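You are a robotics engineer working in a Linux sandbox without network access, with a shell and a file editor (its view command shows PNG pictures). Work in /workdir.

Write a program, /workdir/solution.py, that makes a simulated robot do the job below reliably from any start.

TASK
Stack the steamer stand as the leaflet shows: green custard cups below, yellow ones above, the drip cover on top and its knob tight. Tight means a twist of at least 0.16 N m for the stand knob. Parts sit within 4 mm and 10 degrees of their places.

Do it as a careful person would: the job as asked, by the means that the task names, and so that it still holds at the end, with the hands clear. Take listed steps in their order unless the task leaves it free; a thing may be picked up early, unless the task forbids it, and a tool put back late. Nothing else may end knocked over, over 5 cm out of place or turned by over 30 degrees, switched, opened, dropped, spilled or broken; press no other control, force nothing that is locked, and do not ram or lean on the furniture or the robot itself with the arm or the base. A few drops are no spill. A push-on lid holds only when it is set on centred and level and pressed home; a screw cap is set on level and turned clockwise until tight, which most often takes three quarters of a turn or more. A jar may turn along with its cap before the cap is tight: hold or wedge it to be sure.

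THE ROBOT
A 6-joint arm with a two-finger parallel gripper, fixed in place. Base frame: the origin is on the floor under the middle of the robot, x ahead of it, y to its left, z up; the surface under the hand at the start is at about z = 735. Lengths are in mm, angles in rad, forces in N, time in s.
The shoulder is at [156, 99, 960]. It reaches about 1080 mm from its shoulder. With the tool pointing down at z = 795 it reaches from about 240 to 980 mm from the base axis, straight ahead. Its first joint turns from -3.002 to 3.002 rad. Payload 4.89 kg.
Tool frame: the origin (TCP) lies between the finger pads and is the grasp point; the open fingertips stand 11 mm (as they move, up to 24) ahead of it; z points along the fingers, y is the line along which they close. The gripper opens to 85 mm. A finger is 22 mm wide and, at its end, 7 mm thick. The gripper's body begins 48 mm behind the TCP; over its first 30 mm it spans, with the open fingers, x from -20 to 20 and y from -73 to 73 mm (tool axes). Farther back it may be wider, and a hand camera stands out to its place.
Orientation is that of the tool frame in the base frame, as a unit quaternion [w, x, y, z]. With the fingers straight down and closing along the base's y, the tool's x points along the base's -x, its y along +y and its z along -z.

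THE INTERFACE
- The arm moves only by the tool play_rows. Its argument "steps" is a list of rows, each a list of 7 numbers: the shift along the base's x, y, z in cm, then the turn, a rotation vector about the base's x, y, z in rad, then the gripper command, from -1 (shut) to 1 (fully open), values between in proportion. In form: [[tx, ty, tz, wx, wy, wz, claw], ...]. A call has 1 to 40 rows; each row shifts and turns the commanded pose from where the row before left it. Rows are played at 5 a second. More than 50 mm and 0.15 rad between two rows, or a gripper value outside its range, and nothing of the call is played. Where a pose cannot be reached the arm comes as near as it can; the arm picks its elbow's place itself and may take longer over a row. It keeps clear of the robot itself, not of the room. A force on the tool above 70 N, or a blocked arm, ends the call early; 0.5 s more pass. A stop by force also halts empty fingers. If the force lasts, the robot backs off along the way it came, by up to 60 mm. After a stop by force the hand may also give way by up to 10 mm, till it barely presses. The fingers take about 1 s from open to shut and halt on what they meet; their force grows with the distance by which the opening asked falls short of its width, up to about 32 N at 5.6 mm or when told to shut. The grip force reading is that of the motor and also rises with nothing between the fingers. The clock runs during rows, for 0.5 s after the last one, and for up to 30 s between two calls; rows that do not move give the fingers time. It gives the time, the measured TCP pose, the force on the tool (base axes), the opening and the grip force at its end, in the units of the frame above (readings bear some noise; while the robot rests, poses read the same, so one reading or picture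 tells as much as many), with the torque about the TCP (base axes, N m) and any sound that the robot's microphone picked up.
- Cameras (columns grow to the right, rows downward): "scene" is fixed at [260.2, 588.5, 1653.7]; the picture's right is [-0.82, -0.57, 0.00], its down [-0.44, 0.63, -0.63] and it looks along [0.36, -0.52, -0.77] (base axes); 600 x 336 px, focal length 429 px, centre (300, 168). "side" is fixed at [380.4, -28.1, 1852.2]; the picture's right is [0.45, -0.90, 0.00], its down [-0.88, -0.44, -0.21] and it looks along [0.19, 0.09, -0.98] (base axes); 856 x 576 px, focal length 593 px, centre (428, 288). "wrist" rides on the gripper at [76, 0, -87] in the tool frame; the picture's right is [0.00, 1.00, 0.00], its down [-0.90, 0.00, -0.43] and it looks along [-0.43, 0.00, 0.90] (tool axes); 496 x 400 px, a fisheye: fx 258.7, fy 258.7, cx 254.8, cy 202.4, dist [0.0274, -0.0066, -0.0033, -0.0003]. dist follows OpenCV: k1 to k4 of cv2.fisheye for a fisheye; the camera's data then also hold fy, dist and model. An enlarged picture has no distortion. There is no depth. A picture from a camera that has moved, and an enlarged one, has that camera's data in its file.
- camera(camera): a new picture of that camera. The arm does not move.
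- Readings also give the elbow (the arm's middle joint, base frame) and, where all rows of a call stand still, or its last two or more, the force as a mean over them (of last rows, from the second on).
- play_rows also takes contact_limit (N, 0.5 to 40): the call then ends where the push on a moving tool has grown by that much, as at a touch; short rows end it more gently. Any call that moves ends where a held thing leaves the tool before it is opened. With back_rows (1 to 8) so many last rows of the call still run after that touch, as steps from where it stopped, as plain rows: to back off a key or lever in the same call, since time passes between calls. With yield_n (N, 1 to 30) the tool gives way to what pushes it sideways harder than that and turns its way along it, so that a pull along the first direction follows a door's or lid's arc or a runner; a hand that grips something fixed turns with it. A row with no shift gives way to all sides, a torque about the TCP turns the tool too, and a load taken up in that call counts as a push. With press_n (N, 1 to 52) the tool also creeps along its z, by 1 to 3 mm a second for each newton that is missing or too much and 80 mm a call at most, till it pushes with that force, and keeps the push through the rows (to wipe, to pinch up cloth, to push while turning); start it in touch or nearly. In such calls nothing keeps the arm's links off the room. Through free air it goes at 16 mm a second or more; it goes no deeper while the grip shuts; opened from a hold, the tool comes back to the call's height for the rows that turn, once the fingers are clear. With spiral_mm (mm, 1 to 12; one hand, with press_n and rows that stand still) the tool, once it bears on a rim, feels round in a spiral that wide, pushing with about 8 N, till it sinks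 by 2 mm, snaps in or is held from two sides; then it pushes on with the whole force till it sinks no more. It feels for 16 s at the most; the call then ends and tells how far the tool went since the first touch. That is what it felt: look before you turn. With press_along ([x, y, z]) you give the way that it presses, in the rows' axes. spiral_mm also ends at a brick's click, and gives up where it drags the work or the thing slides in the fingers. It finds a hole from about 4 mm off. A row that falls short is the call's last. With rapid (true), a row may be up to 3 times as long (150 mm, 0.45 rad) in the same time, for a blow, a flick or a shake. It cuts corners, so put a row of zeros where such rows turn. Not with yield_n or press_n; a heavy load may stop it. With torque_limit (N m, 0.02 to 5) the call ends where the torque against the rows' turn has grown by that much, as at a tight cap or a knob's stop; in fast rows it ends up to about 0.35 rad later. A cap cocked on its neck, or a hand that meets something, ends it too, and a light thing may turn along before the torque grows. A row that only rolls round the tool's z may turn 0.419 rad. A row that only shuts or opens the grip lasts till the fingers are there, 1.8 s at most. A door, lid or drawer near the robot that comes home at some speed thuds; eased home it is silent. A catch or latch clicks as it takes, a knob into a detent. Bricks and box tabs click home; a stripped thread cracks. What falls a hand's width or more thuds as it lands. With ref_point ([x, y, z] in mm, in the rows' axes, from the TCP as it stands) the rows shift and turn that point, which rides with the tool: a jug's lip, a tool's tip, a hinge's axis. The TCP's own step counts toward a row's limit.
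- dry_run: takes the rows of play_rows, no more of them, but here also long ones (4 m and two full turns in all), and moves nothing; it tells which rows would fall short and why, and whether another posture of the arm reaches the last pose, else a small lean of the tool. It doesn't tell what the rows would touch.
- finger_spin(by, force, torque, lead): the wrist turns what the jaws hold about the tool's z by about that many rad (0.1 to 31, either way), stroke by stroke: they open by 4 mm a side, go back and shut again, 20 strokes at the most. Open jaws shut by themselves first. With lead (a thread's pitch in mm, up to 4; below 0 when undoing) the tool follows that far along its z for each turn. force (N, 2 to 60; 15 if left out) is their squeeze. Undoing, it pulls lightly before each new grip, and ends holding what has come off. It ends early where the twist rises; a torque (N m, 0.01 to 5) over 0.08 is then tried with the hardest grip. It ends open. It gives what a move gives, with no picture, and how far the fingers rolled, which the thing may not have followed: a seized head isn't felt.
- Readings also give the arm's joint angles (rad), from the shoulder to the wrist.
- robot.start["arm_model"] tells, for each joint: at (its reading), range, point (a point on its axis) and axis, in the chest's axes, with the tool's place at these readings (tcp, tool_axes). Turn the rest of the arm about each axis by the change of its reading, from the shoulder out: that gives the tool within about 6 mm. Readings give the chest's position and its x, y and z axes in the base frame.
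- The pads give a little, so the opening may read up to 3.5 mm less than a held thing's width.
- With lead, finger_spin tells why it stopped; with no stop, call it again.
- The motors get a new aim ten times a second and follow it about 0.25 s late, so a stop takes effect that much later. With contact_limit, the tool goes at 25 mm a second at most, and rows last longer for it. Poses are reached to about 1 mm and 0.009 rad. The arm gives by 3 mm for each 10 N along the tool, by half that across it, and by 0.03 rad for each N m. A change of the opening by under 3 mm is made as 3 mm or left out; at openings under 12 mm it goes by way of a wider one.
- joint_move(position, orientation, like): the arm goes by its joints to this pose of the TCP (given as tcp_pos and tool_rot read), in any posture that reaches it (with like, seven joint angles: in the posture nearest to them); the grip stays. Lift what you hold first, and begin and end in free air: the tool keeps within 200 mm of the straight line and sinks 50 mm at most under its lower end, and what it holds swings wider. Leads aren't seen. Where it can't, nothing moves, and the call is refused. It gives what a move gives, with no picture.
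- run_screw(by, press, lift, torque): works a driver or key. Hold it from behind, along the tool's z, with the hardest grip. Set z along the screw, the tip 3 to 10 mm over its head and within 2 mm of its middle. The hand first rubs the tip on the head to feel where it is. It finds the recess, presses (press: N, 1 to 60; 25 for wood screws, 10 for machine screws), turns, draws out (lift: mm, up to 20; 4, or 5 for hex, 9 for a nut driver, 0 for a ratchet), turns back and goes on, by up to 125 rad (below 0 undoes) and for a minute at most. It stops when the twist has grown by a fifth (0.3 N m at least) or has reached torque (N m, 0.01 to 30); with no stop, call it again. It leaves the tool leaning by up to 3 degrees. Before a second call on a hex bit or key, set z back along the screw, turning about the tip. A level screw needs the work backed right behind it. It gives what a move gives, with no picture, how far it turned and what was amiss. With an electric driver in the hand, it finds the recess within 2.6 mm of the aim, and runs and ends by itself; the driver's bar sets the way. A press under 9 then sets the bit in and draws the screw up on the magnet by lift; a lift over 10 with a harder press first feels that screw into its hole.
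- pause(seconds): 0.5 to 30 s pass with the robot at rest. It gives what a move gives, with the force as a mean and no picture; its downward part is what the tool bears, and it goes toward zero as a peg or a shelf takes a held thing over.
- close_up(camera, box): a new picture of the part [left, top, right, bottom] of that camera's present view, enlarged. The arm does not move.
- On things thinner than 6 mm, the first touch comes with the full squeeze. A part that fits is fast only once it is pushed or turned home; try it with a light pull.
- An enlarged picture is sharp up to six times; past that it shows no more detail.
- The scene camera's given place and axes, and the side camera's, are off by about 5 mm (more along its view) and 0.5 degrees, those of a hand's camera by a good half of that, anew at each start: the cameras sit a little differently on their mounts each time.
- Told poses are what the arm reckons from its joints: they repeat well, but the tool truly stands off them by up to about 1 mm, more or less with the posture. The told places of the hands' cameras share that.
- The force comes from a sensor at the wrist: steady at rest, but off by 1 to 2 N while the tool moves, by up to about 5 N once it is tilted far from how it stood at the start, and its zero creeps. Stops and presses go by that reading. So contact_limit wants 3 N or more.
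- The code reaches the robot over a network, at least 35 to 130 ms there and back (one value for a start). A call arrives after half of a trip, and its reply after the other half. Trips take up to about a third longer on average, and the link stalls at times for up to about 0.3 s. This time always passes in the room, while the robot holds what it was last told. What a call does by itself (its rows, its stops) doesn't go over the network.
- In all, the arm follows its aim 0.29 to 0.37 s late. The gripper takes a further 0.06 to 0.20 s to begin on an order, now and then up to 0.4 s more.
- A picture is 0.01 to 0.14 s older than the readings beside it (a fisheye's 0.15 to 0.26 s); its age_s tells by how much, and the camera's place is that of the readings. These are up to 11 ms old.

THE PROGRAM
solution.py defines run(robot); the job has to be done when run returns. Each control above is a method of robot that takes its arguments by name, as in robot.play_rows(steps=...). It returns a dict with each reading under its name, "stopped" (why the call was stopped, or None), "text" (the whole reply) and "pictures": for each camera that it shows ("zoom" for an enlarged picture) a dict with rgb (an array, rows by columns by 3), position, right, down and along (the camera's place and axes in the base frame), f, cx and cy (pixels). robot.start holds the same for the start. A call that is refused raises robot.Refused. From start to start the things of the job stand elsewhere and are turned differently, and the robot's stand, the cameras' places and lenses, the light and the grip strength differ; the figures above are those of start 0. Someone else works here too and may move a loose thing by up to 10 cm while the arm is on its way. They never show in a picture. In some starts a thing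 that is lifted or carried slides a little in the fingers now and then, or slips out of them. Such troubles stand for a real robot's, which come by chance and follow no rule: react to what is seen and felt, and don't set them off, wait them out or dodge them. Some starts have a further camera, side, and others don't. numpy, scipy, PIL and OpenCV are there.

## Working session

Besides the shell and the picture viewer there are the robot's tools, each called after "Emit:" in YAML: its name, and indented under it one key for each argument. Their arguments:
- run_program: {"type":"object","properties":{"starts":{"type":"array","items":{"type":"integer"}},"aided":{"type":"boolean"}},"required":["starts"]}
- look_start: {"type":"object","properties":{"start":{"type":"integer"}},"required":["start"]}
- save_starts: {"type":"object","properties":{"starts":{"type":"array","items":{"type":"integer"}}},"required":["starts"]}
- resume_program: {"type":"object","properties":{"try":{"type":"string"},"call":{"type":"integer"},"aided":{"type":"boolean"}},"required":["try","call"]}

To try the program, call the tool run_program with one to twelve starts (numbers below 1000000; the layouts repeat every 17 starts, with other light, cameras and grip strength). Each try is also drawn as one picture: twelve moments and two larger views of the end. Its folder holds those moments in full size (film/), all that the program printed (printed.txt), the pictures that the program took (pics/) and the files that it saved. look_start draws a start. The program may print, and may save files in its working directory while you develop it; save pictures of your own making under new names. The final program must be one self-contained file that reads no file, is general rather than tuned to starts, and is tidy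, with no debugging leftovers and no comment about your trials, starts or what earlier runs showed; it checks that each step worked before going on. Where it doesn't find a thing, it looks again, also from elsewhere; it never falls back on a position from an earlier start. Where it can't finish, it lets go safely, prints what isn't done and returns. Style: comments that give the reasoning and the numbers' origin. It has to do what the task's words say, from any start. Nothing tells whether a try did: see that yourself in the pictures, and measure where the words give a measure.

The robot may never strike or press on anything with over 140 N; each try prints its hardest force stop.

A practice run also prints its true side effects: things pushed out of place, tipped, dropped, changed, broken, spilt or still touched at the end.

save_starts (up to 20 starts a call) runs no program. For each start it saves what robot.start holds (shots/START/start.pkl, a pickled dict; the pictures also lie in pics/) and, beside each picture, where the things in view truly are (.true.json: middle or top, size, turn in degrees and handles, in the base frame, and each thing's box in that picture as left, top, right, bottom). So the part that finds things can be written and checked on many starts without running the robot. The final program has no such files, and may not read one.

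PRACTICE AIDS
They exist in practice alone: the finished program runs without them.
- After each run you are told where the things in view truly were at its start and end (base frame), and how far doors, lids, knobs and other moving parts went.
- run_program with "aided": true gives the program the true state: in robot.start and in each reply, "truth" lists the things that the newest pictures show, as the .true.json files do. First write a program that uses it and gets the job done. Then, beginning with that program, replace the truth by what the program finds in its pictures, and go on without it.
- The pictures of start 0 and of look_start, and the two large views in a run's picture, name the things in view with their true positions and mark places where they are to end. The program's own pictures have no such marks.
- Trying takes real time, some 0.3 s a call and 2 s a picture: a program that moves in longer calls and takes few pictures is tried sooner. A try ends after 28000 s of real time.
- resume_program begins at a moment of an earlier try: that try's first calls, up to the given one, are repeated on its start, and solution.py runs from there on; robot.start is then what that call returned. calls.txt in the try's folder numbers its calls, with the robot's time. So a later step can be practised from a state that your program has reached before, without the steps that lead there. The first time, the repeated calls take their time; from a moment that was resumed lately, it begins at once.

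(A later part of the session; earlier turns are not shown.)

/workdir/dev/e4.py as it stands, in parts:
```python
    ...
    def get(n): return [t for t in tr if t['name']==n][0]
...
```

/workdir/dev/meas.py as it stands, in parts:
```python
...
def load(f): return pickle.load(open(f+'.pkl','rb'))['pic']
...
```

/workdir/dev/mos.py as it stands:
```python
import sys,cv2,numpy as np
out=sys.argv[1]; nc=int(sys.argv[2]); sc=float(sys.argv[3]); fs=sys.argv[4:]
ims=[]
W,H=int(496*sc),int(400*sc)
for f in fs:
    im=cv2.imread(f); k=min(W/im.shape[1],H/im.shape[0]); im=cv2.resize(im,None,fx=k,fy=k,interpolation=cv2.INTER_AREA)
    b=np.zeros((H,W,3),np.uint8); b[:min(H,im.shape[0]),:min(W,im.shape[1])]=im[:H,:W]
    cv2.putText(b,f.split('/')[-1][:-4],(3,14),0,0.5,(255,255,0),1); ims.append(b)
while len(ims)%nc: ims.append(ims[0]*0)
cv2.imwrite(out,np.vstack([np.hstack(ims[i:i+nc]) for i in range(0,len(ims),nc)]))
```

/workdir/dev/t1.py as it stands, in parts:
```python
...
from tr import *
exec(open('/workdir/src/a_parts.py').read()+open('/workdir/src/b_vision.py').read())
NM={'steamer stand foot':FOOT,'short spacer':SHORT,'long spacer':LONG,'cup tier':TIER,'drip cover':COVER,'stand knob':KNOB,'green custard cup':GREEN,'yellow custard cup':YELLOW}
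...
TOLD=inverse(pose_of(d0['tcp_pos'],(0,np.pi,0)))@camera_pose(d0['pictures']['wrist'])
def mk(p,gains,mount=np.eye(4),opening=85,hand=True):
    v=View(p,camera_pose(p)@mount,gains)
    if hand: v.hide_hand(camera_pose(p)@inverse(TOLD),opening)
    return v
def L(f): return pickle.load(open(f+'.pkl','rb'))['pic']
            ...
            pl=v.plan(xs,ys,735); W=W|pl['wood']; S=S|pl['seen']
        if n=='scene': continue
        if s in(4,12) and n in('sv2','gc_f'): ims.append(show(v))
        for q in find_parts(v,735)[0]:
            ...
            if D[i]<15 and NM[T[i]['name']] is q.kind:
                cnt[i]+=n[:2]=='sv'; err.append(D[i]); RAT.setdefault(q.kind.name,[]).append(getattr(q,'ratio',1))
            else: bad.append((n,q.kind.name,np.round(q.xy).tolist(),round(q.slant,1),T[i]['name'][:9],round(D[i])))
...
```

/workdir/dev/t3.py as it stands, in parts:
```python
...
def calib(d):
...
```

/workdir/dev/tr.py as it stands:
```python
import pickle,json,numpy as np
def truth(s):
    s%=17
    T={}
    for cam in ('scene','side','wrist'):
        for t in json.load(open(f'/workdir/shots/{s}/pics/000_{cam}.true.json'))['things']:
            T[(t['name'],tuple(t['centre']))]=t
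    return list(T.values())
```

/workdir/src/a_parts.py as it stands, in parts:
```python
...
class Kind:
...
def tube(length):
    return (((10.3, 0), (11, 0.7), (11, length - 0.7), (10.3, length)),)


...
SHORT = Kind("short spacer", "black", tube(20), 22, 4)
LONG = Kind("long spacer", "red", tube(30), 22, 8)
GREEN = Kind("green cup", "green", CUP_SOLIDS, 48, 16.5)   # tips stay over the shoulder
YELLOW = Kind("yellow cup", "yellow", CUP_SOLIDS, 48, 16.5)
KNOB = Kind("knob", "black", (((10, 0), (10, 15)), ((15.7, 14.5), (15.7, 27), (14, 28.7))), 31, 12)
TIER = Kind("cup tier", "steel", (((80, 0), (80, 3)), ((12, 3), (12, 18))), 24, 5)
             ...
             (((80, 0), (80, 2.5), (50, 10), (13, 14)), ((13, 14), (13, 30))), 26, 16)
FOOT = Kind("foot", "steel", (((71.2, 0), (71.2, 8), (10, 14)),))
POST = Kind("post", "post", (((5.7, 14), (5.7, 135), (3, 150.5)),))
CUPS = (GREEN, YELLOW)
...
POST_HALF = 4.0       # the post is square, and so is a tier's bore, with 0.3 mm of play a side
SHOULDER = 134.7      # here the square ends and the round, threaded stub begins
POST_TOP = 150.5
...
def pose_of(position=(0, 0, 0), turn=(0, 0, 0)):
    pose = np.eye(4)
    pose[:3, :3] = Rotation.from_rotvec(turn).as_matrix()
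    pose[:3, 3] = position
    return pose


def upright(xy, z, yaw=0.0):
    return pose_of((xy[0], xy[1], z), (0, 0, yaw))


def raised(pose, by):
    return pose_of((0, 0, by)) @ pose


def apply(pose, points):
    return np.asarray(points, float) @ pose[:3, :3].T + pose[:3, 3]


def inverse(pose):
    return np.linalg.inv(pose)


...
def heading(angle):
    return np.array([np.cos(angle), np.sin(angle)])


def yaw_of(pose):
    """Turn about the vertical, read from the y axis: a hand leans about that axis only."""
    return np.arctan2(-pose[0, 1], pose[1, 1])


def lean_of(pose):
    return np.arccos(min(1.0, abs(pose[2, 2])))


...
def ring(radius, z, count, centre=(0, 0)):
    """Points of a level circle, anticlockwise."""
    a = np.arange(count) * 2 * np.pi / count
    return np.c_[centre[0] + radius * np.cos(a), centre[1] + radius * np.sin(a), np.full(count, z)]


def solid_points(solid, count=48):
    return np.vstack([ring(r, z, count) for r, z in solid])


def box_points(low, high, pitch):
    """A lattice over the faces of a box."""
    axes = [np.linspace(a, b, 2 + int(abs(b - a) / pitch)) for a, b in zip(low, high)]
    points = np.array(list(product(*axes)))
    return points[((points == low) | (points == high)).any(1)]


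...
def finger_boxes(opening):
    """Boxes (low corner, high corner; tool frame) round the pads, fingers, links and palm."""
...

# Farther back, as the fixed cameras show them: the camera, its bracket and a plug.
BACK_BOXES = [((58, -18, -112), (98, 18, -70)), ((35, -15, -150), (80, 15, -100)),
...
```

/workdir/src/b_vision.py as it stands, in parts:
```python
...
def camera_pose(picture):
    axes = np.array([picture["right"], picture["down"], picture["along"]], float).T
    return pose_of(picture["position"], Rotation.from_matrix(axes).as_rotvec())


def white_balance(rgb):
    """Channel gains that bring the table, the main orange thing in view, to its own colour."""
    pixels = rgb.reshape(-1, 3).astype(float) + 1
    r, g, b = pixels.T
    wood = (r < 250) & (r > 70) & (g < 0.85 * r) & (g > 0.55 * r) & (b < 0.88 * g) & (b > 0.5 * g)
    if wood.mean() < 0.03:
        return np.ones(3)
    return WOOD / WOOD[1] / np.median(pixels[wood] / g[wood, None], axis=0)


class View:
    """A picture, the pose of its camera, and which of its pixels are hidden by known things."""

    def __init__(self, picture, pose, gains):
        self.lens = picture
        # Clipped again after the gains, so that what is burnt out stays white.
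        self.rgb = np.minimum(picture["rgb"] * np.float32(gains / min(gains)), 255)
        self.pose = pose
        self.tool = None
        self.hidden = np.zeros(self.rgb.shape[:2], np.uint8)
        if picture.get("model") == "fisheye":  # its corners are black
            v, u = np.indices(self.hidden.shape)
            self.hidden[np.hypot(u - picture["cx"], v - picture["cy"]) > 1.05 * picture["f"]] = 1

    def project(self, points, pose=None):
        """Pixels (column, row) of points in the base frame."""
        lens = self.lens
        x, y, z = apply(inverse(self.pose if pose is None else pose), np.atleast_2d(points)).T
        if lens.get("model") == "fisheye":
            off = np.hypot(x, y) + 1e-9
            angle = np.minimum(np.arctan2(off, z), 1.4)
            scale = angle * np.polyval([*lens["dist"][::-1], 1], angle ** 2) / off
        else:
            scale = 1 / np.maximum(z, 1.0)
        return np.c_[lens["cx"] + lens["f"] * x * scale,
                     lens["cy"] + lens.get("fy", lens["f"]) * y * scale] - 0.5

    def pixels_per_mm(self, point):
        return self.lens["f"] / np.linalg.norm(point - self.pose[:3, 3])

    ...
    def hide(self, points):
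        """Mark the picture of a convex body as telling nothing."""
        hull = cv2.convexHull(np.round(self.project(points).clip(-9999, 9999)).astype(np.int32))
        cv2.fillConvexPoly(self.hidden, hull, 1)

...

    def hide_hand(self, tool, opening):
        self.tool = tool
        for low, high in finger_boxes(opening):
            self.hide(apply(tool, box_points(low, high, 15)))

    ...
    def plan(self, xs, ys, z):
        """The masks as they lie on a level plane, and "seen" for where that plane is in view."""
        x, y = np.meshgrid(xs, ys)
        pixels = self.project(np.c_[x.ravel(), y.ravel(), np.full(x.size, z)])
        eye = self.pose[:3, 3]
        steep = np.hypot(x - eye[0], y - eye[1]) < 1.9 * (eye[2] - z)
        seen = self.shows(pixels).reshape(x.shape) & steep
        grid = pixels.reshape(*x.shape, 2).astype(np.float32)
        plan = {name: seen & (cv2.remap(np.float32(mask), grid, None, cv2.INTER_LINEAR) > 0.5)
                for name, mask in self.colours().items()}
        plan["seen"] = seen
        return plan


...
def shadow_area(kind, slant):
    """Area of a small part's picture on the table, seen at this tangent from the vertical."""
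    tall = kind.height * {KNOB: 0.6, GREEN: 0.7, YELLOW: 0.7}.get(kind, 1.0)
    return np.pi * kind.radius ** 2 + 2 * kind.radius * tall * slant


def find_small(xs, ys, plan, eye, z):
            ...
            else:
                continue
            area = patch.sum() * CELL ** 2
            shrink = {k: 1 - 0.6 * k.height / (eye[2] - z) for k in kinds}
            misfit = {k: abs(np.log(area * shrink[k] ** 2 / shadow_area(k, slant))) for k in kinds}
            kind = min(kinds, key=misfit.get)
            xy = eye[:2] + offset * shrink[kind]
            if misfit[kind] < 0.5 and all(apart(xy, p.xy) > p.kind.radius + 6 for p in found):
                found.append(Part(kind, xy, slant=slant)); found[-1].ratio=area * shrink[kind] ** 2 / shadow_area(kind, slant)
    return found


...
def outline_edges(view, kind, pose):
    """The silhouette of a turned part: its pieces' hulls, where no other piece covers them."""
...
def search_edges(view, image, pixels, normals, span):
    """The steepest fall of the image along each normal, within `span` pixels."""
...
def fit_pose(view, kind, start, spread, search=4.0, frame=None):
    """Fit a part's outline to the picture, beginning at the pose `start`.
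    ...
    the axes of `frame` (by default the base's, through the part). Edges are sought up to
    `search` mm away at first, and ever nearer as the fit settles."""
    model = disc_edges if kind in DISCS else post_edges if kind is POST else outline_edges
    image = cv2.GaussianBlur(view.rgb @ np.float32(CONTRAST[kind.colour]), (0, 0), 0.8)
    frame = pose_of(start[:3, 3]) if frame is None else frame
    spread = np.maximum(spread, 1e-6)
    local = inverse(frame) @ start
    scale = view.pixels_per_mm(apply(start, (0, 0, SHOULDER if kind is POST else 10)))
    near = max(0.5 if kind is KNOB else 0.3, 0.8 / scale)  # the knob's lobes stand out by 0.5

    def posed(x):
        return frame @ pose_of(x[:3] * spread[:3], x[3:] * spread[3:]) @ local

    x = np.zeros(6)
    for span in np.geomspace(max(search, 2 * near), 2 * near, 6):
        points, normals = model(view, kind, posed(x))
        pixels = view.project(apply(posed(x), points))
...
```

View /workdir/v/m.png

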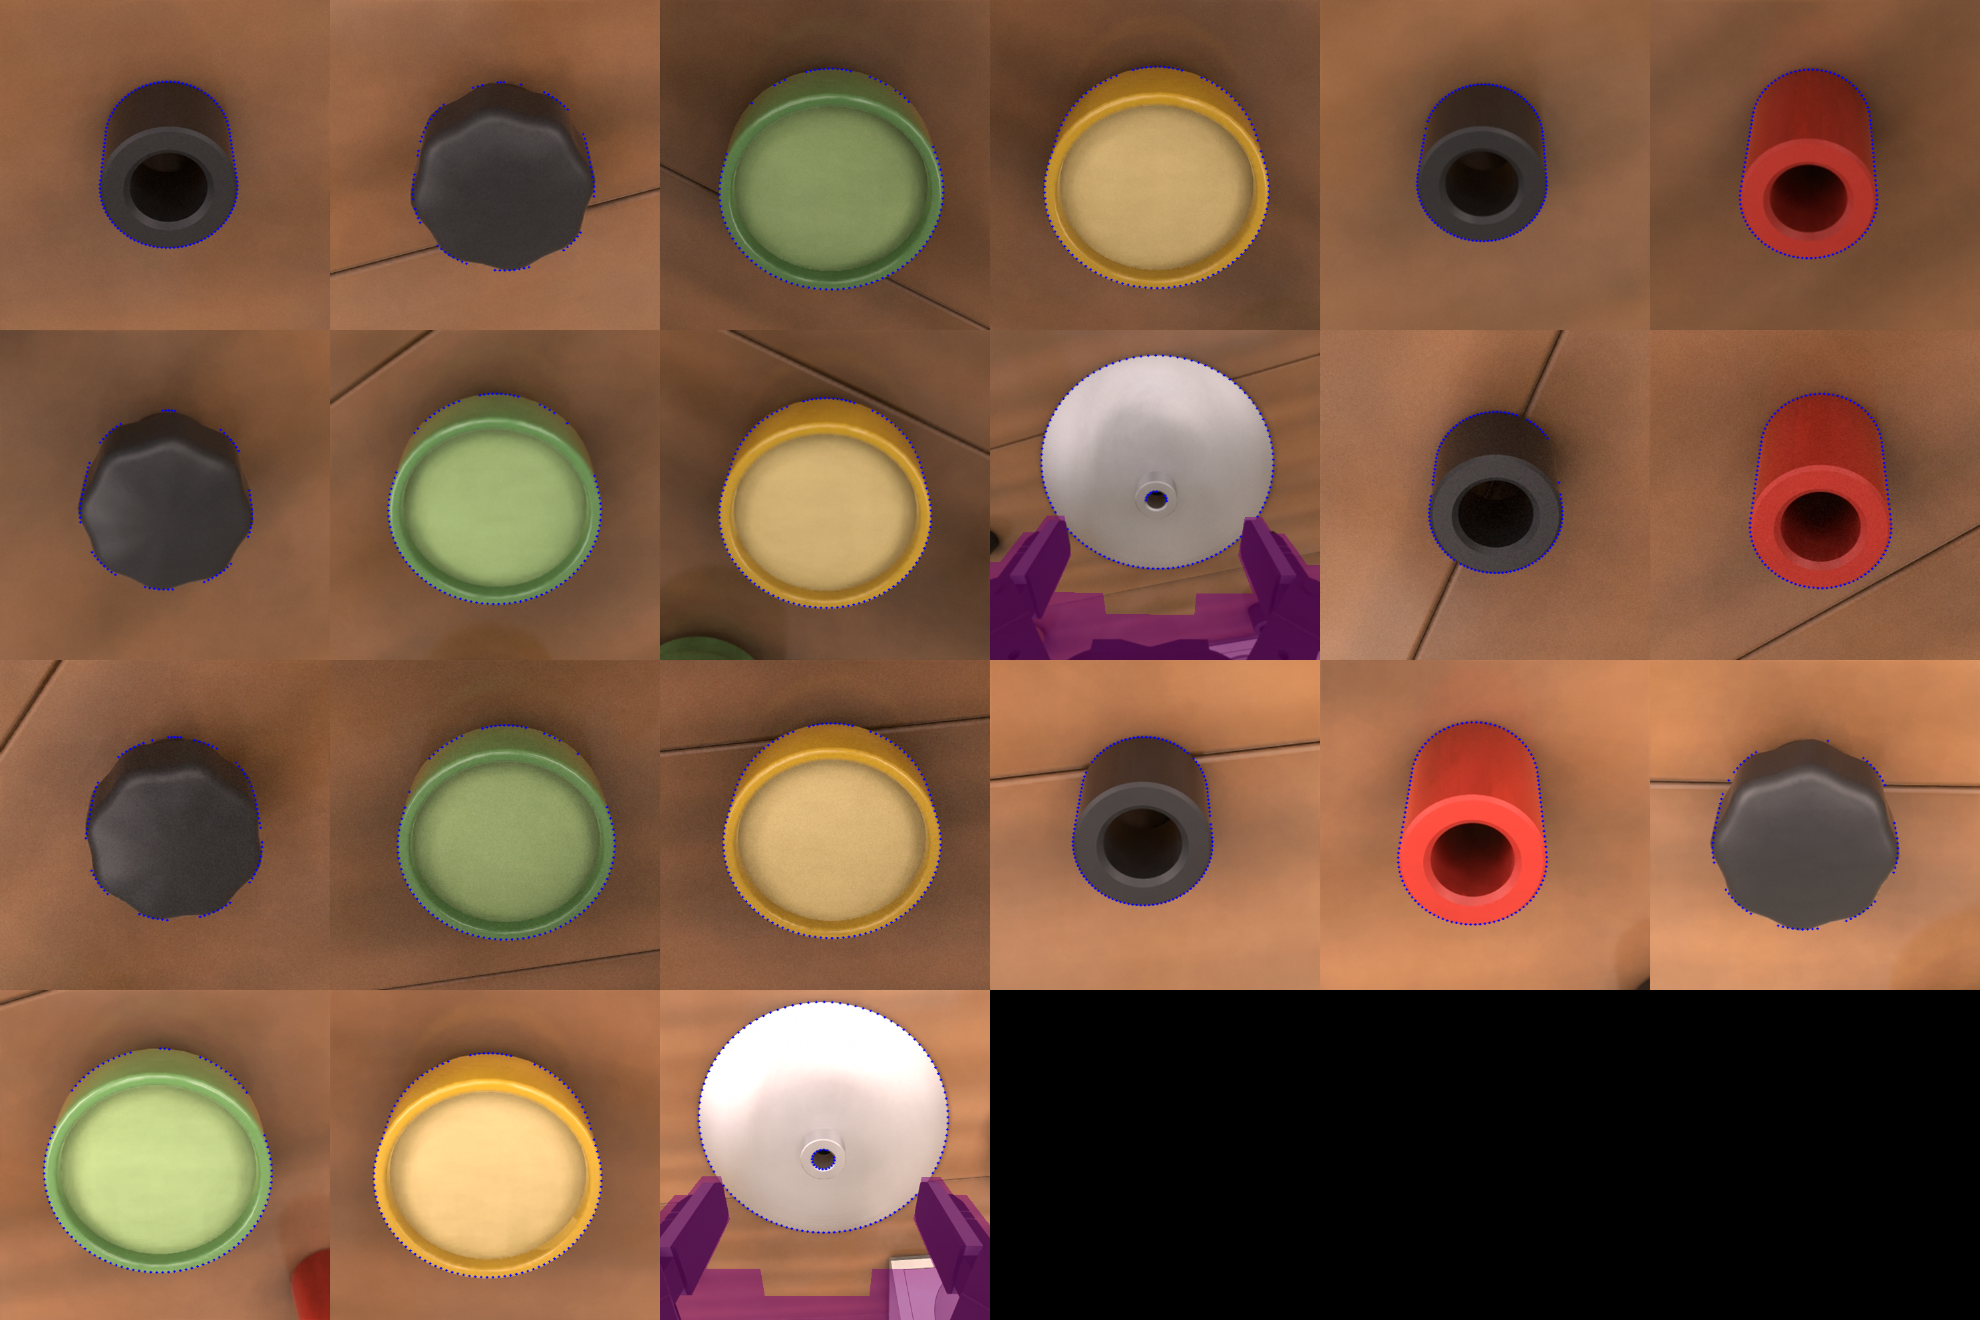

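```bash
cd /workdir && cat > dev/t6.py <<'E'
from t3 import *
from scipy.optimize import minimize
D=[]
for d in sorted(glob.glob('/workdir/runs/006_*')):
    s,gains,tr,shots,m,e=calib(d); B=[]
    for n,tag in (('short spacer','ss'),('long spacer','ls'),('yellow custard cup','yc')):
        try: v=mk(L(d+'/'+tag),gains,m)
        except FileNotFoundError: continue
        t=[t for t in tr if t['name']==n][0]
        f=fit_pose(v,NM[n],upright(np.array(t['centre'][:2]),735),(6,6,.3,0,0,0),4); B.append(f.pose[:2,3]-t['centre'][:2])
    t=[t for t in tr if t['name']=='stand knob'][0]; v=mk(L(d+'/kn'),gains,m)
    P=upright(t['centre'][:2]+np.mean(B,0),735); pts,nr=outline_edges(v,KNOB,P)
    im=cv2.GaussianBlur(v.rgb@np.float32(CONTRAST['black']),(0,0),.8); sc=v.pixels_per_mm(P[:3,3])
    ed,ok=search_edges(v,im,v.project(apply(P,pts)),nr,3*sc); D.append((v,P,ed[ok],sc))
print(t)
def res(x):
    o=[]
    for v,P,ed,sc in D:
        h=cv2.convexHull(np.float32(v.project(apply(P,solid_points(((x[0],x[1]),(x[0],x[2])),96)))))
        o+=[cv2.pointPolygonTest(h,tuple(e),True)/sc for e in ed]
    return np.array(o)
r=least_squares(res,[15.3,14,27],diff_step=1e-3); print(r.x,r.fun.std(),np.percentile(r.fun,[2,10,50,90,98]))
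E
cd dev && python3 t6.py; cd ..; python3 dev/mos.py v/m.png 5 0.8 runs/005_start0/{s1,s1_z,t1,t1_z,g0,g2,s2_z,t2,t2_z,y0,y3,c,c_z,k,k_z}.png
```

```text
{'name': 'stand knob', 'centre': [837.0, 253.0, 749.0], 'size': [32.0, 32.0, 29.0], 'yaw': 83.0, 'tilt': 0, 'foot_top_z': [735.0, 764.0]}
[15.30986489 13.65731696 25.15821021] 0.6293781333800565 [-1.19821037 -0.77681589 -0.02220262  0.81254066  1.3810745 ]
```

View /workdir/v/m.png

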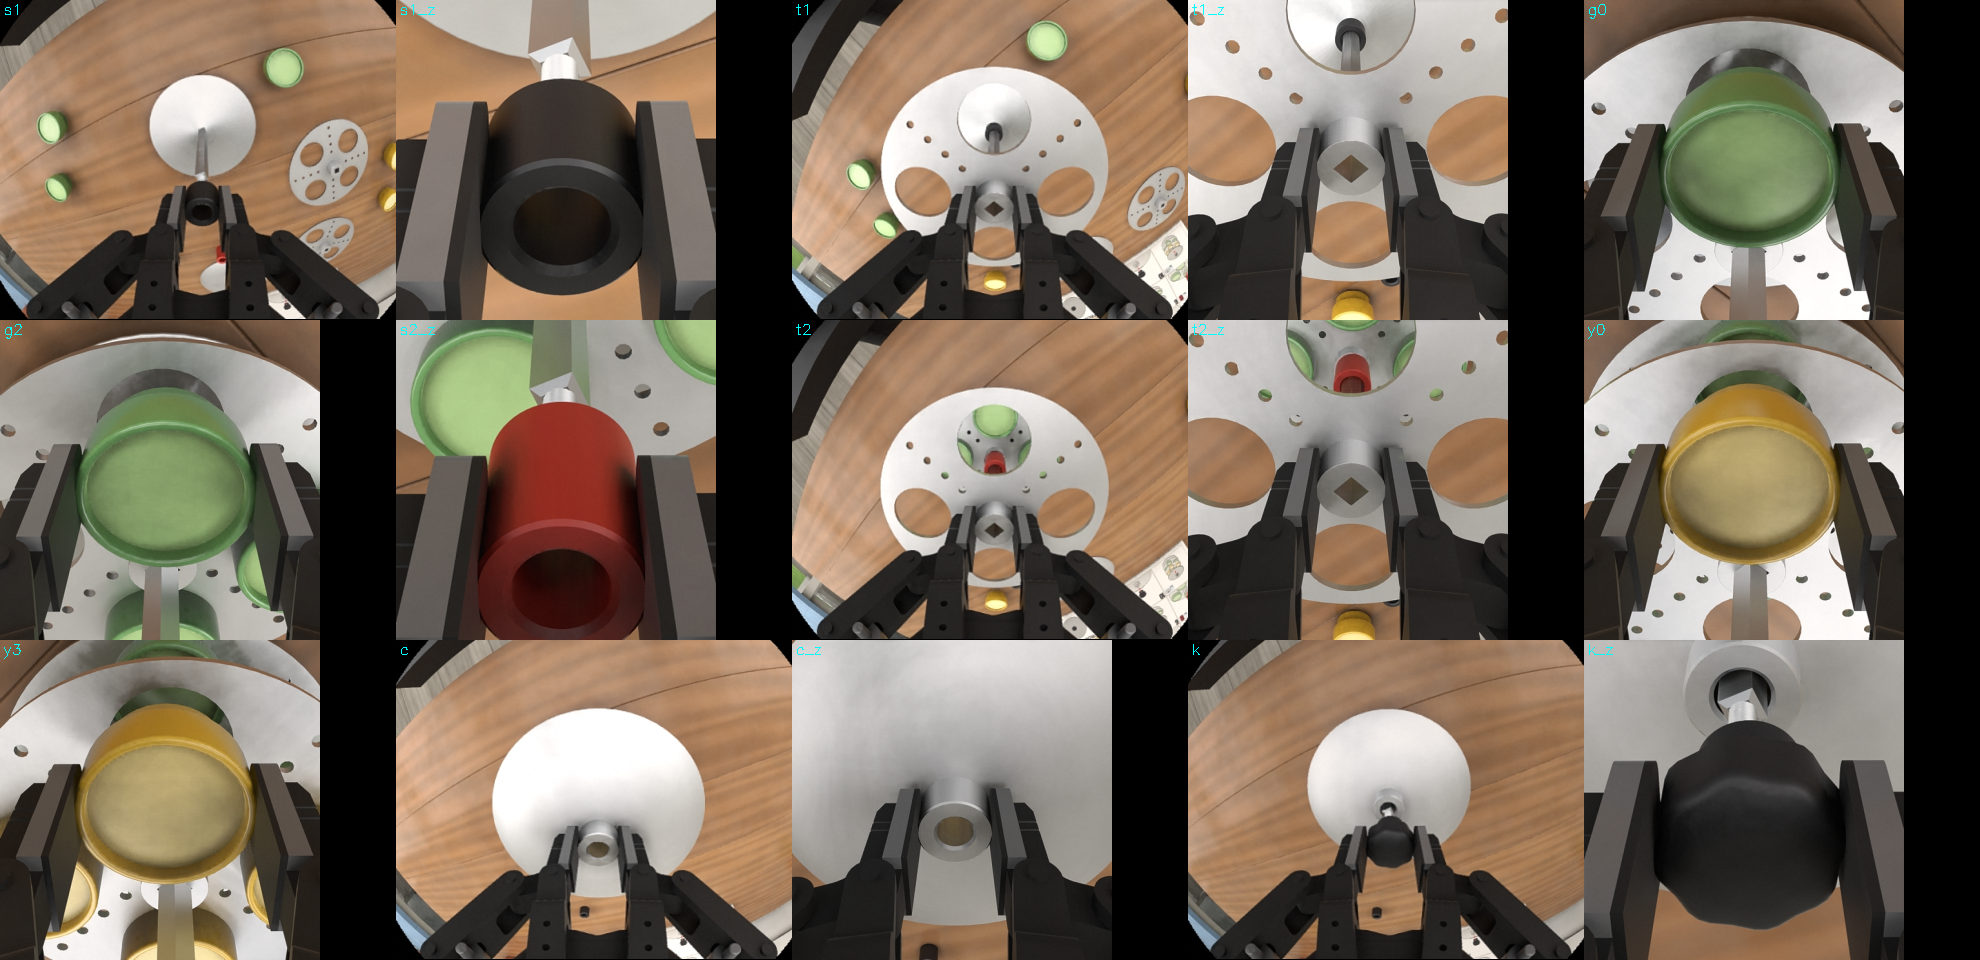

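```bash
cd /workdir && python3 - <<'E'
import pickle,numpy as np
for s in (0,4,9):
    d=pickle.load(open(f'shots/{s}/start.pkl','rb'))
    print({k:v for k,v in d.items() if k not in('pictures','text','truth')})
E
grep -v "^rows\|^   err\|^cam\|^zoom\|^TRUTH" runs/005_start0/printed.txt | cut -c1-260 | tail -60
```

```text
{'stopped': None, 'time_s': 0.0, 'tcp_pos': [567.1, -304.8, 1025.8], 'tool_rot': [0.0, 0.0, 1.0, 0.0], 'ft_force': [0.0, 0.0, 0.0], 'moment': [0.0, 0.0, 0.0], 'opening': 85.1, 'finger_force': 0.1, 'joint angles': [-0.77, 0.236, 0.0, 1.607, 1.843, 1.571, -0.77], 'elbow': [136.0, -63.9, 1373.0], 'chest position': [0.1, -0.1, 959.9], 'chest axes': [[1.0, 0.0, 0.0], [0.0, 1.0, 0.0], [0.0, 0.0, 1.0]], 'arm_model': {'at': [-0.76969, 0.23492, 0.0, 1.60832, 1.84307, 1.57097, -0.76952], 'range': [[-2.96706, 2.96706], [-1.65806, 1.95477], [0.0, 0.0], [0.03491, 2.86234], [-1.15192, 4.76475], [-2.96706, 2.96706], [-3.05433, 3.05433]], 'point': [[60.0, 0.0, 0.0], [156.0, 99.1, 0.0], [156.0, 99.1, 0.0], [135.9, -63.8, 413.3], [407.0, -326.5, 307.9], [495.4, -235.3, 307.9], [567.2, -304.9, 207.9]], 'axis': [[0.0, 0.0, 1.0], [0.6959, 0.7182, 0.0], [0.0, 0.0, 0.0], [0.6959, 0.7182, 0.0], [-0.6959, -0.7182, 0.0], [-0.7182, 0.6959, 0.0001], [-0.0001, 0.0, -1.0]], 'slides': [False, False, False, False, False, False, False], 'tcp': [567.2, -304.9, 65.8], 'tool_axes': [[-1.0, 0.0001, 0.0001], [0.0001, 1.0, 0.0], [-0.0001, 0.0, -1.0]]}}
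{'stopped': None, 'time_s': 0.0, 'tcp_pos': [261.1, 369.6, 1029.2], 'tool_rot': [0.001, -0.001, 1.0, 0.0], 'ft_force': [0.0, 0.0, 0.0], 'moment': [0.0, 0.0, 0.0], 'opening': 85.1, 'finger_force': 0.0, 'joint angles': [0.749, -0.185, 0.0, 2.032, 1.847, 1.571, 0.747], 'elbow': [-2.0, -48.1, 1378.0], 'chest position': [0.0, -0.1, 959.9], 'chest axes': [[1.0, 0.0002, 0.0], [-0.0002, 1.0, 0.0], [0.0, 0.0, 1.0]], 'arm_model': {'at': [0.74875, -0.18553, 0.0, 2.03191, 1.84743, 1.57132, 0.74648], 'range': [[-2.96706, 2.96706], [-1.65806, 1.95477], [0.0, 0.0], [0.03491, 2.86234], [-1.15192, 4.76475], [-2.96706, 2.96706], [-3.05433, 3.05433]], 'point': [[60.0, 0.0, 0.0], [-33.9, 101.1, 0.0], [-33.9, 101.1, 0.0], [-2.2, -48.2, 417.7], [274.1, 208.5, 311.0], [187.7, 301.6, 311.0], [261.0, 369.7, 211.1]], 'axis': [[0.0, 0.0, 1.0], [-0.6807, 0.7325, 0.0], [0.0, 0.0, 0.0], [-0.6807, 0.7325, 0.0], [0.6807, -0.7325, 0.0], [-0.7325, -0.6807, -0.0009], [0.0011, 0.0002, -1.0]], 'slides': [False, False, False, False, False, False, False], 'tcp': [261.2, 369.7, 69.0], 'tool_axes': [[-1.0, -0.0023, -0.0011], [-0.0023, 1.0, 0.0002], [0.0011, 0.0002, -1.0]]}}
{'stopped': None, 'time_s': 0.0, 'tcp_pos': [35.3, 594.1, 1085.3], 'tool_rot': [0.0, 0.0, 1.0, 0.0], 'ft_force': [0.0, 0.0, 0.0], 'moment': [0.0, 0.0, 0.0], 'opening': 85.2, 'finger_force': 0.0, 'joint angles': [1.386, 0.215, 0.0, 1.478, 1.693, 1.571, 1.384], 'elbow': [70.0, 89.9, 1375.0], 'chest position': [-0.1, -0.0, 960.1], 'chest axes': [[1.0, 0.0002, 0.0], [-0.0002, 1.0, 0.0], [0.0, 0.0, 1.0]], 'arm_model': {'at': [1.38492, 0.21415, 0.0, 1.47847, 1.69262, 1.57097, 1.38457], 'range': [[-2.96706, 2.96706], [-1.65806, 1.95477], [0.0, 0.0], [0.03491, 2.86234], [-1.15192, 4.76475], [-2.96706, 2.96706], [-3.05433, 3.05433]], 'point': [[60.0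, 0.0, 0.0], [-75.6, 25.5, 0.0], [-75.6, 25.5, 0.0], [69.8, 90.1, 415.3], [141.7, 472.5, 367.6], [16.9, 495.9, 367.6], [35.4, 594.2, 267.6]], 'axis': [[0.0, 0.0, 1.0], [-0.9828, 0.1848, 0.0], [0.0, 0.0, 0.0], [-0.9828, 0.1848, 0.0], [0.9828, -0.1848, 0.0], [-0.1848, -0.9828, 0.0001], [0.0002, -0.0001, -1.0]], 'slides': [False, False, False, False, False, False, False], 'tcp': [35.4, 594.2, 125.6], 'tool_axes': [[-1.0, -0.0003, -0.0002], [-0.0003, 1.0, -0.0001], [0.0002, -0.0001, -1.0]]}}
chest axes: [[1.0, 0.0, 0.0], [0.0, 1.0, 0.0], [0.0, 0.0, 1.0]]
stopped in row 4: the force on the tool changed by as much as was asked; the commanded pose now lies on the row's line, as far along as the tool got
time_s: 440.0
tcp_pos: [419.0, 6.0, 923.0]
tool_rot: [0.006, 0.997, 0.074, -0.001]
ft_force: [0.1, -0.3, 0.0]
mean force: [-0.11, 0.05, 0.18]
moment: [0.04, 0.01, -0.05]
opening: 46.7
finger_force: 0.0
joint angles: [-0.358, -0.232, 0.0, 2.365, 2.135, 1.583, 2.637]
elbow: [-29.1, 40.9, 1373.9]
chest position: [0.1, -0.1, 959.9]
chest axes: [[1.0, 0.0, 0.0], [0.0, 1.0, 0.0], [0.0, 0.0, 1.0]]
fingers rolled: 18.326
strokes: 7
time_s: 508.7
tcp_pos: [418.3, 5.6, 922.4]
tool_rot: [0.004, 0.997, 0.079, -0.001]
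ft_force: [-0.7, -0.5, -0.4]
mean force: [-0.64, -0.31, -0.18]
moment: [0.08, -0.08, -0.01]
opening: 44.9
finger_force: 0.0
joint angles: [-0.361, -0.236, 0.0, 2.368, 2.136, 1.58, 2.621]
elbow: [-29.9, 41.9, 1373.0]
chest position: [0.1, -0.1, 959.9]
chest axes: [[1.0, 0.0, 0.0], [0.0, 1.0, 0.0], [0.0, 0.0, 1.0]]
fingers rolled: 15.708
strokes: 6
time_s: 539.9
tcp_pos: [419.0, 8.3, 927.4]
tool_rot: [0.0, -0.078, 0.997, -0.01]
ft_force: [-0.5, 0.7, 0.3]
mean force: [-0.49, 1.14, 1.12]
moment: [-0.04, -0.08, -0.02]
opening: 0.0
finger_force: 26.0
joint angles: [-0.346, -0.243, 0.0, 2.36, 2.126, 1.59, -0.503]
elbow: [-32.9, 41.0, 1372.8]
chest position: [0.1, -0.1, 959.9]
chest axes: [[1.0, 0.0, 0.0], [0.0, 1.0, 0.0], [0.0, 0.0, 1.0]]
fingers rolled: 3.142
strokes: 2
stopped: the grip shut on nothing
time_s: 542.3
tcp_pos: [419.0, 8.3, 927.4]
tool_rot: [0.0, -0.078, 0.997, -0.01]
ft_force: [-0.2, 1.1, 0.4]
mean force: [-0.32, 0.97, 0.26]
moment: [-0.12, -0.03, -0.02]
opening: 0.0
finger_force: 25.5
joint angles: [-0.346, -0.243, 0.0, 2.36, 2.126, 1.59, -0.503]
elbow: [-32.9, 41.0, 1372.8]
chest position: [0.1, -0.1, 959.9]
chest axes: [[1.0, 0.0, 0.0], [0.0, 1.0, 0.0], [0.0, 0.0, 1.0]]
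fingers rolled: 0.0
strokes: 0
stopped: the jaws are shut, and hold nothing
```

```bash
cd /workdir && python3 - <<'E'
s=open('src/a_parts.py').read()
s=s.replace('''KNOB = Kind("knob", "black", (((10, 0), (10, 15)), ((15.7, 14.5), (15.7, 27), (14, 28.7))), 31, 12)''',
'''KNOB = Kind("knob", "black", (((10, 0), (10, 14)), ((15.3, 13.7), (15.3, 25.2), (8, 29))), 31, 11)''')
s=s.replace('(((71.2, 0), (71.2, 8), (10, 14)),)','(((71.2, 0), (71.2, 9), (10, 14)),)').replace("SHOULDER = 134.7 ","SHOULDER = 134.0 ").replace("(5.7, 135), (3, 150.5)","(5.7, 134), (3, 150.5)")
s=s.replace('tube(30), 22, 8)','tube(30), 22, 10)')
s=s[:s.index('# Farther back, as the fixed')]+'''def hand_points(opening):
    """Points all over the hand. The fixed cameras show what lies behind the palm:
    a body of 41 mm radius, the camera, its bracket and a plug."""
    boxes = finger_boxes(opening) + [((58, -18, -112), (98, 18, -70)),
                                     ((35, -15, -150), (80, 15, -100)),
                                     ((-62, -16, -150), (-35, 16, -105))]
    return np.vstack([box_points(low, high, 9) for low, high in boxes]
                     + [ring(41, z, 24) for z in range(-80, -200, -12)])
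'''
s=s.replace('''def raised(pose, by):
    return pose_of((0, 0, by)) @ pose
''','''def hand_pose(xy, z, yaw, lean=0.0):
    """Fingers down, closing across the heading `yaw` and leaning toward it; the camera trails."""
    return upright(xy, z, yaw) @ pose_of(turn=(0, np.pi - lean, 0))


def raised(pose, by):
    return pose_of((0, 0, by)) @ pose


def backed(pose, by):
    return pose @ pose_of((0, 0, -by))


def turn_between(a, b):
    return Rotation.from_matrix(b[:3, :3] @ a[:3, :3].T).as_rotvec()
''')
s=s.replace('''def lean_of(pose):
    return np.arccos(min(1.0, abs(pose[2, 2])))
''','''def lean_of(hand):
    return np.arctan2(hand[:2, 2] @ heading(yaw_of(hand)), -hand[2, 2])


def tilt_of(part):
    return np.arccos(np.clip(part[2, 2], -1, 1))
''')
open('src/a_parts.py','w').write(s)

s=open('src/b_vision.py').read()
old=s[s.index('    def project(self'):s.index('    def pixels_per_mm')]
s=s.replace(old,'''    def project(self, points, pose=None):
        return project(self.lens, self.pose if pose is None else pose, points)

''')
s=s.replace('''def white_balance(''','''def project(lens, pose, points):
    """Pixels (column, row) of points in the base frame."""
    x, y, z = apply(inverse(pose), np.atleast_2d(points)).T
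    if lens.get("model") == "fisheye":
        off = np.hypot(x, y) + 1e-9
        angle = np.minimum(np.arctan2(off, z), 1.4)
        scale = angle * np.polyval([*lens["dist"][::-1], 1], angle ** 2) / off
    else:
        scale = 1 / np.maximum(z, 1.0)
    return np.c_[lens["cx"] + lens["f"] * x * scale,
                 lens["cy"] + lens.get("fy", lens["f"]) * y * scale] - 0.5


def white_balance(''')
s=s.replace("; found[-1].ratio=area * shrink[kind] ** 2 / shadow_area(kind, slant)","")
s=s.replace('''    return np.pi * kind.radius ** 2 + 2 * kind.radius * tall * slant
''','''    blur = 0.8 if kind.colour == "black" else 1.05  # light spreads into what is dark
    return blur * (np.pi * kind.radius ** 2 + 2 * kind.radius * tall * slant)
''')
s=s.replace("near = max(0.5 if kind is KNOB else 0.3, 0.8 / scale)  # the knob's lobes stand out by 0.5","near = max(1.3 if kind is KNOB else 0.35, 0.8 / scale)  # the knob's lobes swing by 1 mm")
s=s.replace('''        plan["seen"] = seen
        return plan''','''        # Wood that is cut off from the table top is floor or other furniture.
        _, labels = cv2.connectedComponents(np.uint8(plan["wood"]))
        if labels.any():
            plan["wood"] = labels == 1 + np.bincount(labels.ravel())[1:].argmax()
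        plan["seen"] = seen
        return plan''')
s=s.replace('''        self.pose = pose
        self.tool = None
''','''        self.pose, self.tool = pose, tool
''').replace("def __init__(self, picture, pose, gains):","def __init__(self, picture, pose, gains, tool=None):").replace('''    def hide_hand(self, tool, opening):
        self.tool = tool
        for low, high in finger_boxes(opening):
            self.hide(apply(tool, box_points(low, high, 15)))''','''    def hide_hand(self, opening):
        for low, high in finger_boxes(opening):
            self.hide(apply(self.tool, box_points(low, high, 15)))''')
open('src/b_vision.py','w').write(s)
s=open('dev/t1.py').read()
s=s.replace("v=View(p,camera_pose(p)@mount,gains)","v=View(p,camera_pose(p)@mount,gains,camera_pose(p)@inverse(TOLD))").replace("v.hide_hand(camera_pose(p)@inverse(TOLD),opening)","v.hide_hand(opening)").replace("        if n=='scene': continue\n","").replace("n[:2]=='sv'","n[:2] in('sv','sc')")
open('dev/t1.py','w').write(s)
E
cd dev && python3 t1.py | cut -c1-700
```

```text
1 [1.07 1.   1.03] missed [] bad [] err [3.5 9.9] leaf None 3.0 0.0
10 [1.1  1.   0.96] missed [] bad [] err [ 3.8 11.6] leaf None 3.2 0.0
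11 [1.02 1.   1.05] missed [] bad [('scene', 'knob', [702.0, 911.0], np.float64(1.5), 'yellow cu', 623), ('scene', 'short spacer', [666.0, 610.0], np.float64(1.2), 'yellow cu', 330), ('scene', 'knob', [896.0, 608.0], np.float64(1.2), 'green cus', 386), ('scene', 'short spacer', [708.0, 605.0], np.float64(1.2), 'yellow cu', 347), ('sv1', 'knob', [555.0, -521.0], np.float64(1.2), 'stand kno', 17), ('sv2', 'short spacer', [849.0, -110.0], np.float64(1.2), 'short spa', 15), ('yc_f', 'short spacer', [843.0, -109.0], np.float64(1.7), 'short spa', 19), ('dc_f', 'knob', [558.0, -525.0], np.float64(1.3), 'stand kno', 15)] err [ 4.6 13.4] leaf None 3.4 0.0
12 [1.02 1.   1.04] missed [] bad [('sv2', 'foot', [964.0, 325.0], np.float64(1.6), 'drip cove', 27), ('sv2', 'short spacer', [79.0, 950.0], np.float64(1.4), 'green cus', 353), ('sv2', 'short spacer', [54.0, 922.0], np.float64(1.3), 'green cus', 354)] err [3.2 8.6] leaf None 2.6 0.0
13 [1.08 1.   1.02] missed [('short spacer', [659.0, -724.0])] bad [('scene', 'foot', [448.0, -391.0], np.float64(1.3), 'steamer s', 16), ('scene', 'drip cover', [674.0, -587.0], np.float64(1.7), 'drip cove', 17), ('scene', 'green cup', [512.0, -564.0], np.float64(1.6), 'green cus', 16), ('sv2', 'foot', [665.0, -579.0], np.float64(1.4), 'drip cove', 23)] err [ 3.3 14.4] leaf None 2.1 0.0
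15 [1.07 1.   1.  ] missed [('yellow custard cup', [848.0, -409.0])] bad [('scene', 'foot', [640.0, 13.0], np.float64(1.1), 'steamer s', 16), ('scene', 'cup tier', [752.0, 207.0], np.float64(1.0), 'cup tier', 15), ('scene', 'drip cover', [690.0, -164.0], np.float64(1.2), 'drip cove', 17), ('scene', 'yellow cup', [772.0, 47.0], np.float64(1.1), 'yellow cu', 15), ('scene', 'short spacer', [700.0, -287.0], np.float64(1.3), 'short spa', 21), ('scene', 'green cup', [385.0, -265.0], np.float64(1.2), 'green cus', 16), ('scene', 'knob', [540.0, -309.0], np.float64(1.3), 'stand kno', 21), ('scene', 'long spacer', [600.0, -341.0], np.float64(1.3), 'long spac', 21), ('scene', 'green cup', [693.0, -383.
16 [1.08 1.   1.03] missed [('green custard cup', [387.0, 895.0])] bad [('scene', 'green cup', [375.0, 906.0], np.float64(1.2), 'green cus', 16), ('scene', 'yellow cup', [232.0, 816.0], np.float64(1.1), 'yellow cu', 15), ('scene', 'yellow cup', [145.0, 715.0], np.float64(1.1), 'yellow cu', 16), ('sv0', 'short spacer', [578.0, 609.0], np.float64(1.3), 'short spa', 17), ('ls_f', 'short spacer', [710.0, 337.0], np.float64(1.1), 'short spa', 16), ('yc_f', 'short spacer', [705.0, 333.0], np.float64(1.2), 'short spa', 17)] err [ 5.8 14.9] leaf None 2.8 0.0
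23 [1.06 1.   1.  ] missed [] bad [] err [ 4.3 13.5] leaf None 3.7 0.0
24 [1.09 1.   1.01] missed [] bad [('scene', 'cup tier', [443.0, 668.0], np.float64(1.1), 'cup tier', 18), ('scene', 'foot', [386.0, 330.0], np.float64(0.8), 'steamer s', 16), ('scene', 'cup tier', [156.0, 421.0], np.float64(1.0), 'cup tier', 20), ('scene', 'yellow cup', [282.0, 825.0], np.float64(1.4), 'yellow cu', 23), ('scene', 'yellow cup', [231.0, 664.0], np.float64(1.3), 'yellow cu', 21), ('scene', 'green cup', [301.0, 532.0], np.float64(1.1), 'green cus', 19), ('scene', 'short spacer', [356.0, 491.0], np.float64(1.0), 'short spa', 16)] err [ 4.8 14.9] leaf None 2.4 0.0
4 [1.09 1.   1.01] missed [('yellow custard cup', [348.0, 962.0]), ('yellow custard cup', [877.0, 465.0])] bad [('scene', 'drip cover', [686.0, 535.0], np.float64(1.0), 'drip cove', 19), ('scene', 'cup tier', [386.0, 771.0], np.float64(1.3), 'cup tier', 26), ('scene', 'cup tier', [254.0, 622.0], np.float64(1.2), 'cup tier', 22), ('scene', 'foot', [561.0, 674.0], np.float64(1.2), 'steamer s', 22), ('scene', 'yellow cup', [331.0, 990.0], np.float64(1.7), 'yellow cu', 33), ('scene', 'green cup', [282.0, 858.0], np.float64(1.5), 'green cus', 30), ('scene', 'yellow cup', [204.0, 818.0], np.float64(1.5), 'yellow cu', 29), ('scene', 'short spacer', [357.0, 532.0], np.float64(1.0), 'short spa', 18),
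5 [1.13 1.   0.97] missed [('green custard cup', [352.0, 960.0]), ('yellow custard cup', [342.0, 823.0])] bad [('scene', 'drip cover', [754.0, 518.0], np.float64(1.1), 'drip cove', 24), ('scene', 'foot', [548.0, 578.0], np.float64(1.2), 'steamer s', 26), ('scene', 'cup tier', [362.0, 649.0], np.float64(1.3), 'cup tier', 33), ('scene', 'cup tier', [491.0, 796.0], np.float64(1.4), 'cup tier', 35), ('scene', 'green cup', [337.0, 1003.0], np.float64(1.7), 'green cus', 45), ('scene', 'yellow cup', [328.0, 862.0], np.float64(1.6), 'yellow cu', 41), ('scene', 'yellow cup', [193.0, 799.0], np.float64(1.6), 'yellow cu', 43), ('scene', 'long spacer', [412.0, 500.0], np.float64(1.2), 'long spac', 26), 
8 [1.11 1.   1.  ] missed [] bad [('scene', 'cup tier', [420.0, 734.0], np.float64(0.7), 'cup tier', 22), ('scene', 'foot', [478.0, 543.0], np.float64(0.8), 'steamer s', 22), ('scene', 'cup tier', [273.0, 413.0], np.float64(0.6), 'cup tier', 22), ('scene', 'drip cover', [660.0, 436.0], np.float64(0.9), 'drip cove', 24), ('scene', 'green cup', [333.0, 887.0], np.float64(0.6), 'green cus', 22), ('scene', 'yellow cup', [246.0, 678.0], np.float64(0.5), 'yellow cu', 22), ('scene', 'yellow cup', [114.0, 679.0], np.float64(0.4), 'yellow cu', 21), ('scene', 'short spacer', [623.0, 583.0], np.float64(0.9), 'short spa', 23), ('scene', 'green cup', [164.0, 582.0], np.float64(0.5), 'green cus', 22), ('s
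cup tier 104 [1. 1. 1. 1. 1.]
drip cover 67 [1. 1. 1. 1. 1.]
foot 76 [1. 1. 1. 1. 1.]
yellow cup 188 [1. 1. 1. 1. 1.]
green cup 214 [1. 1. 1. 1. 1.]
long spacer 68 [1. 1. 1. 1. 1.]
short spacer 139 [1. 1. 1. 1. 1.]
knob 69 [1. 1. 1. 1. 1.]
```

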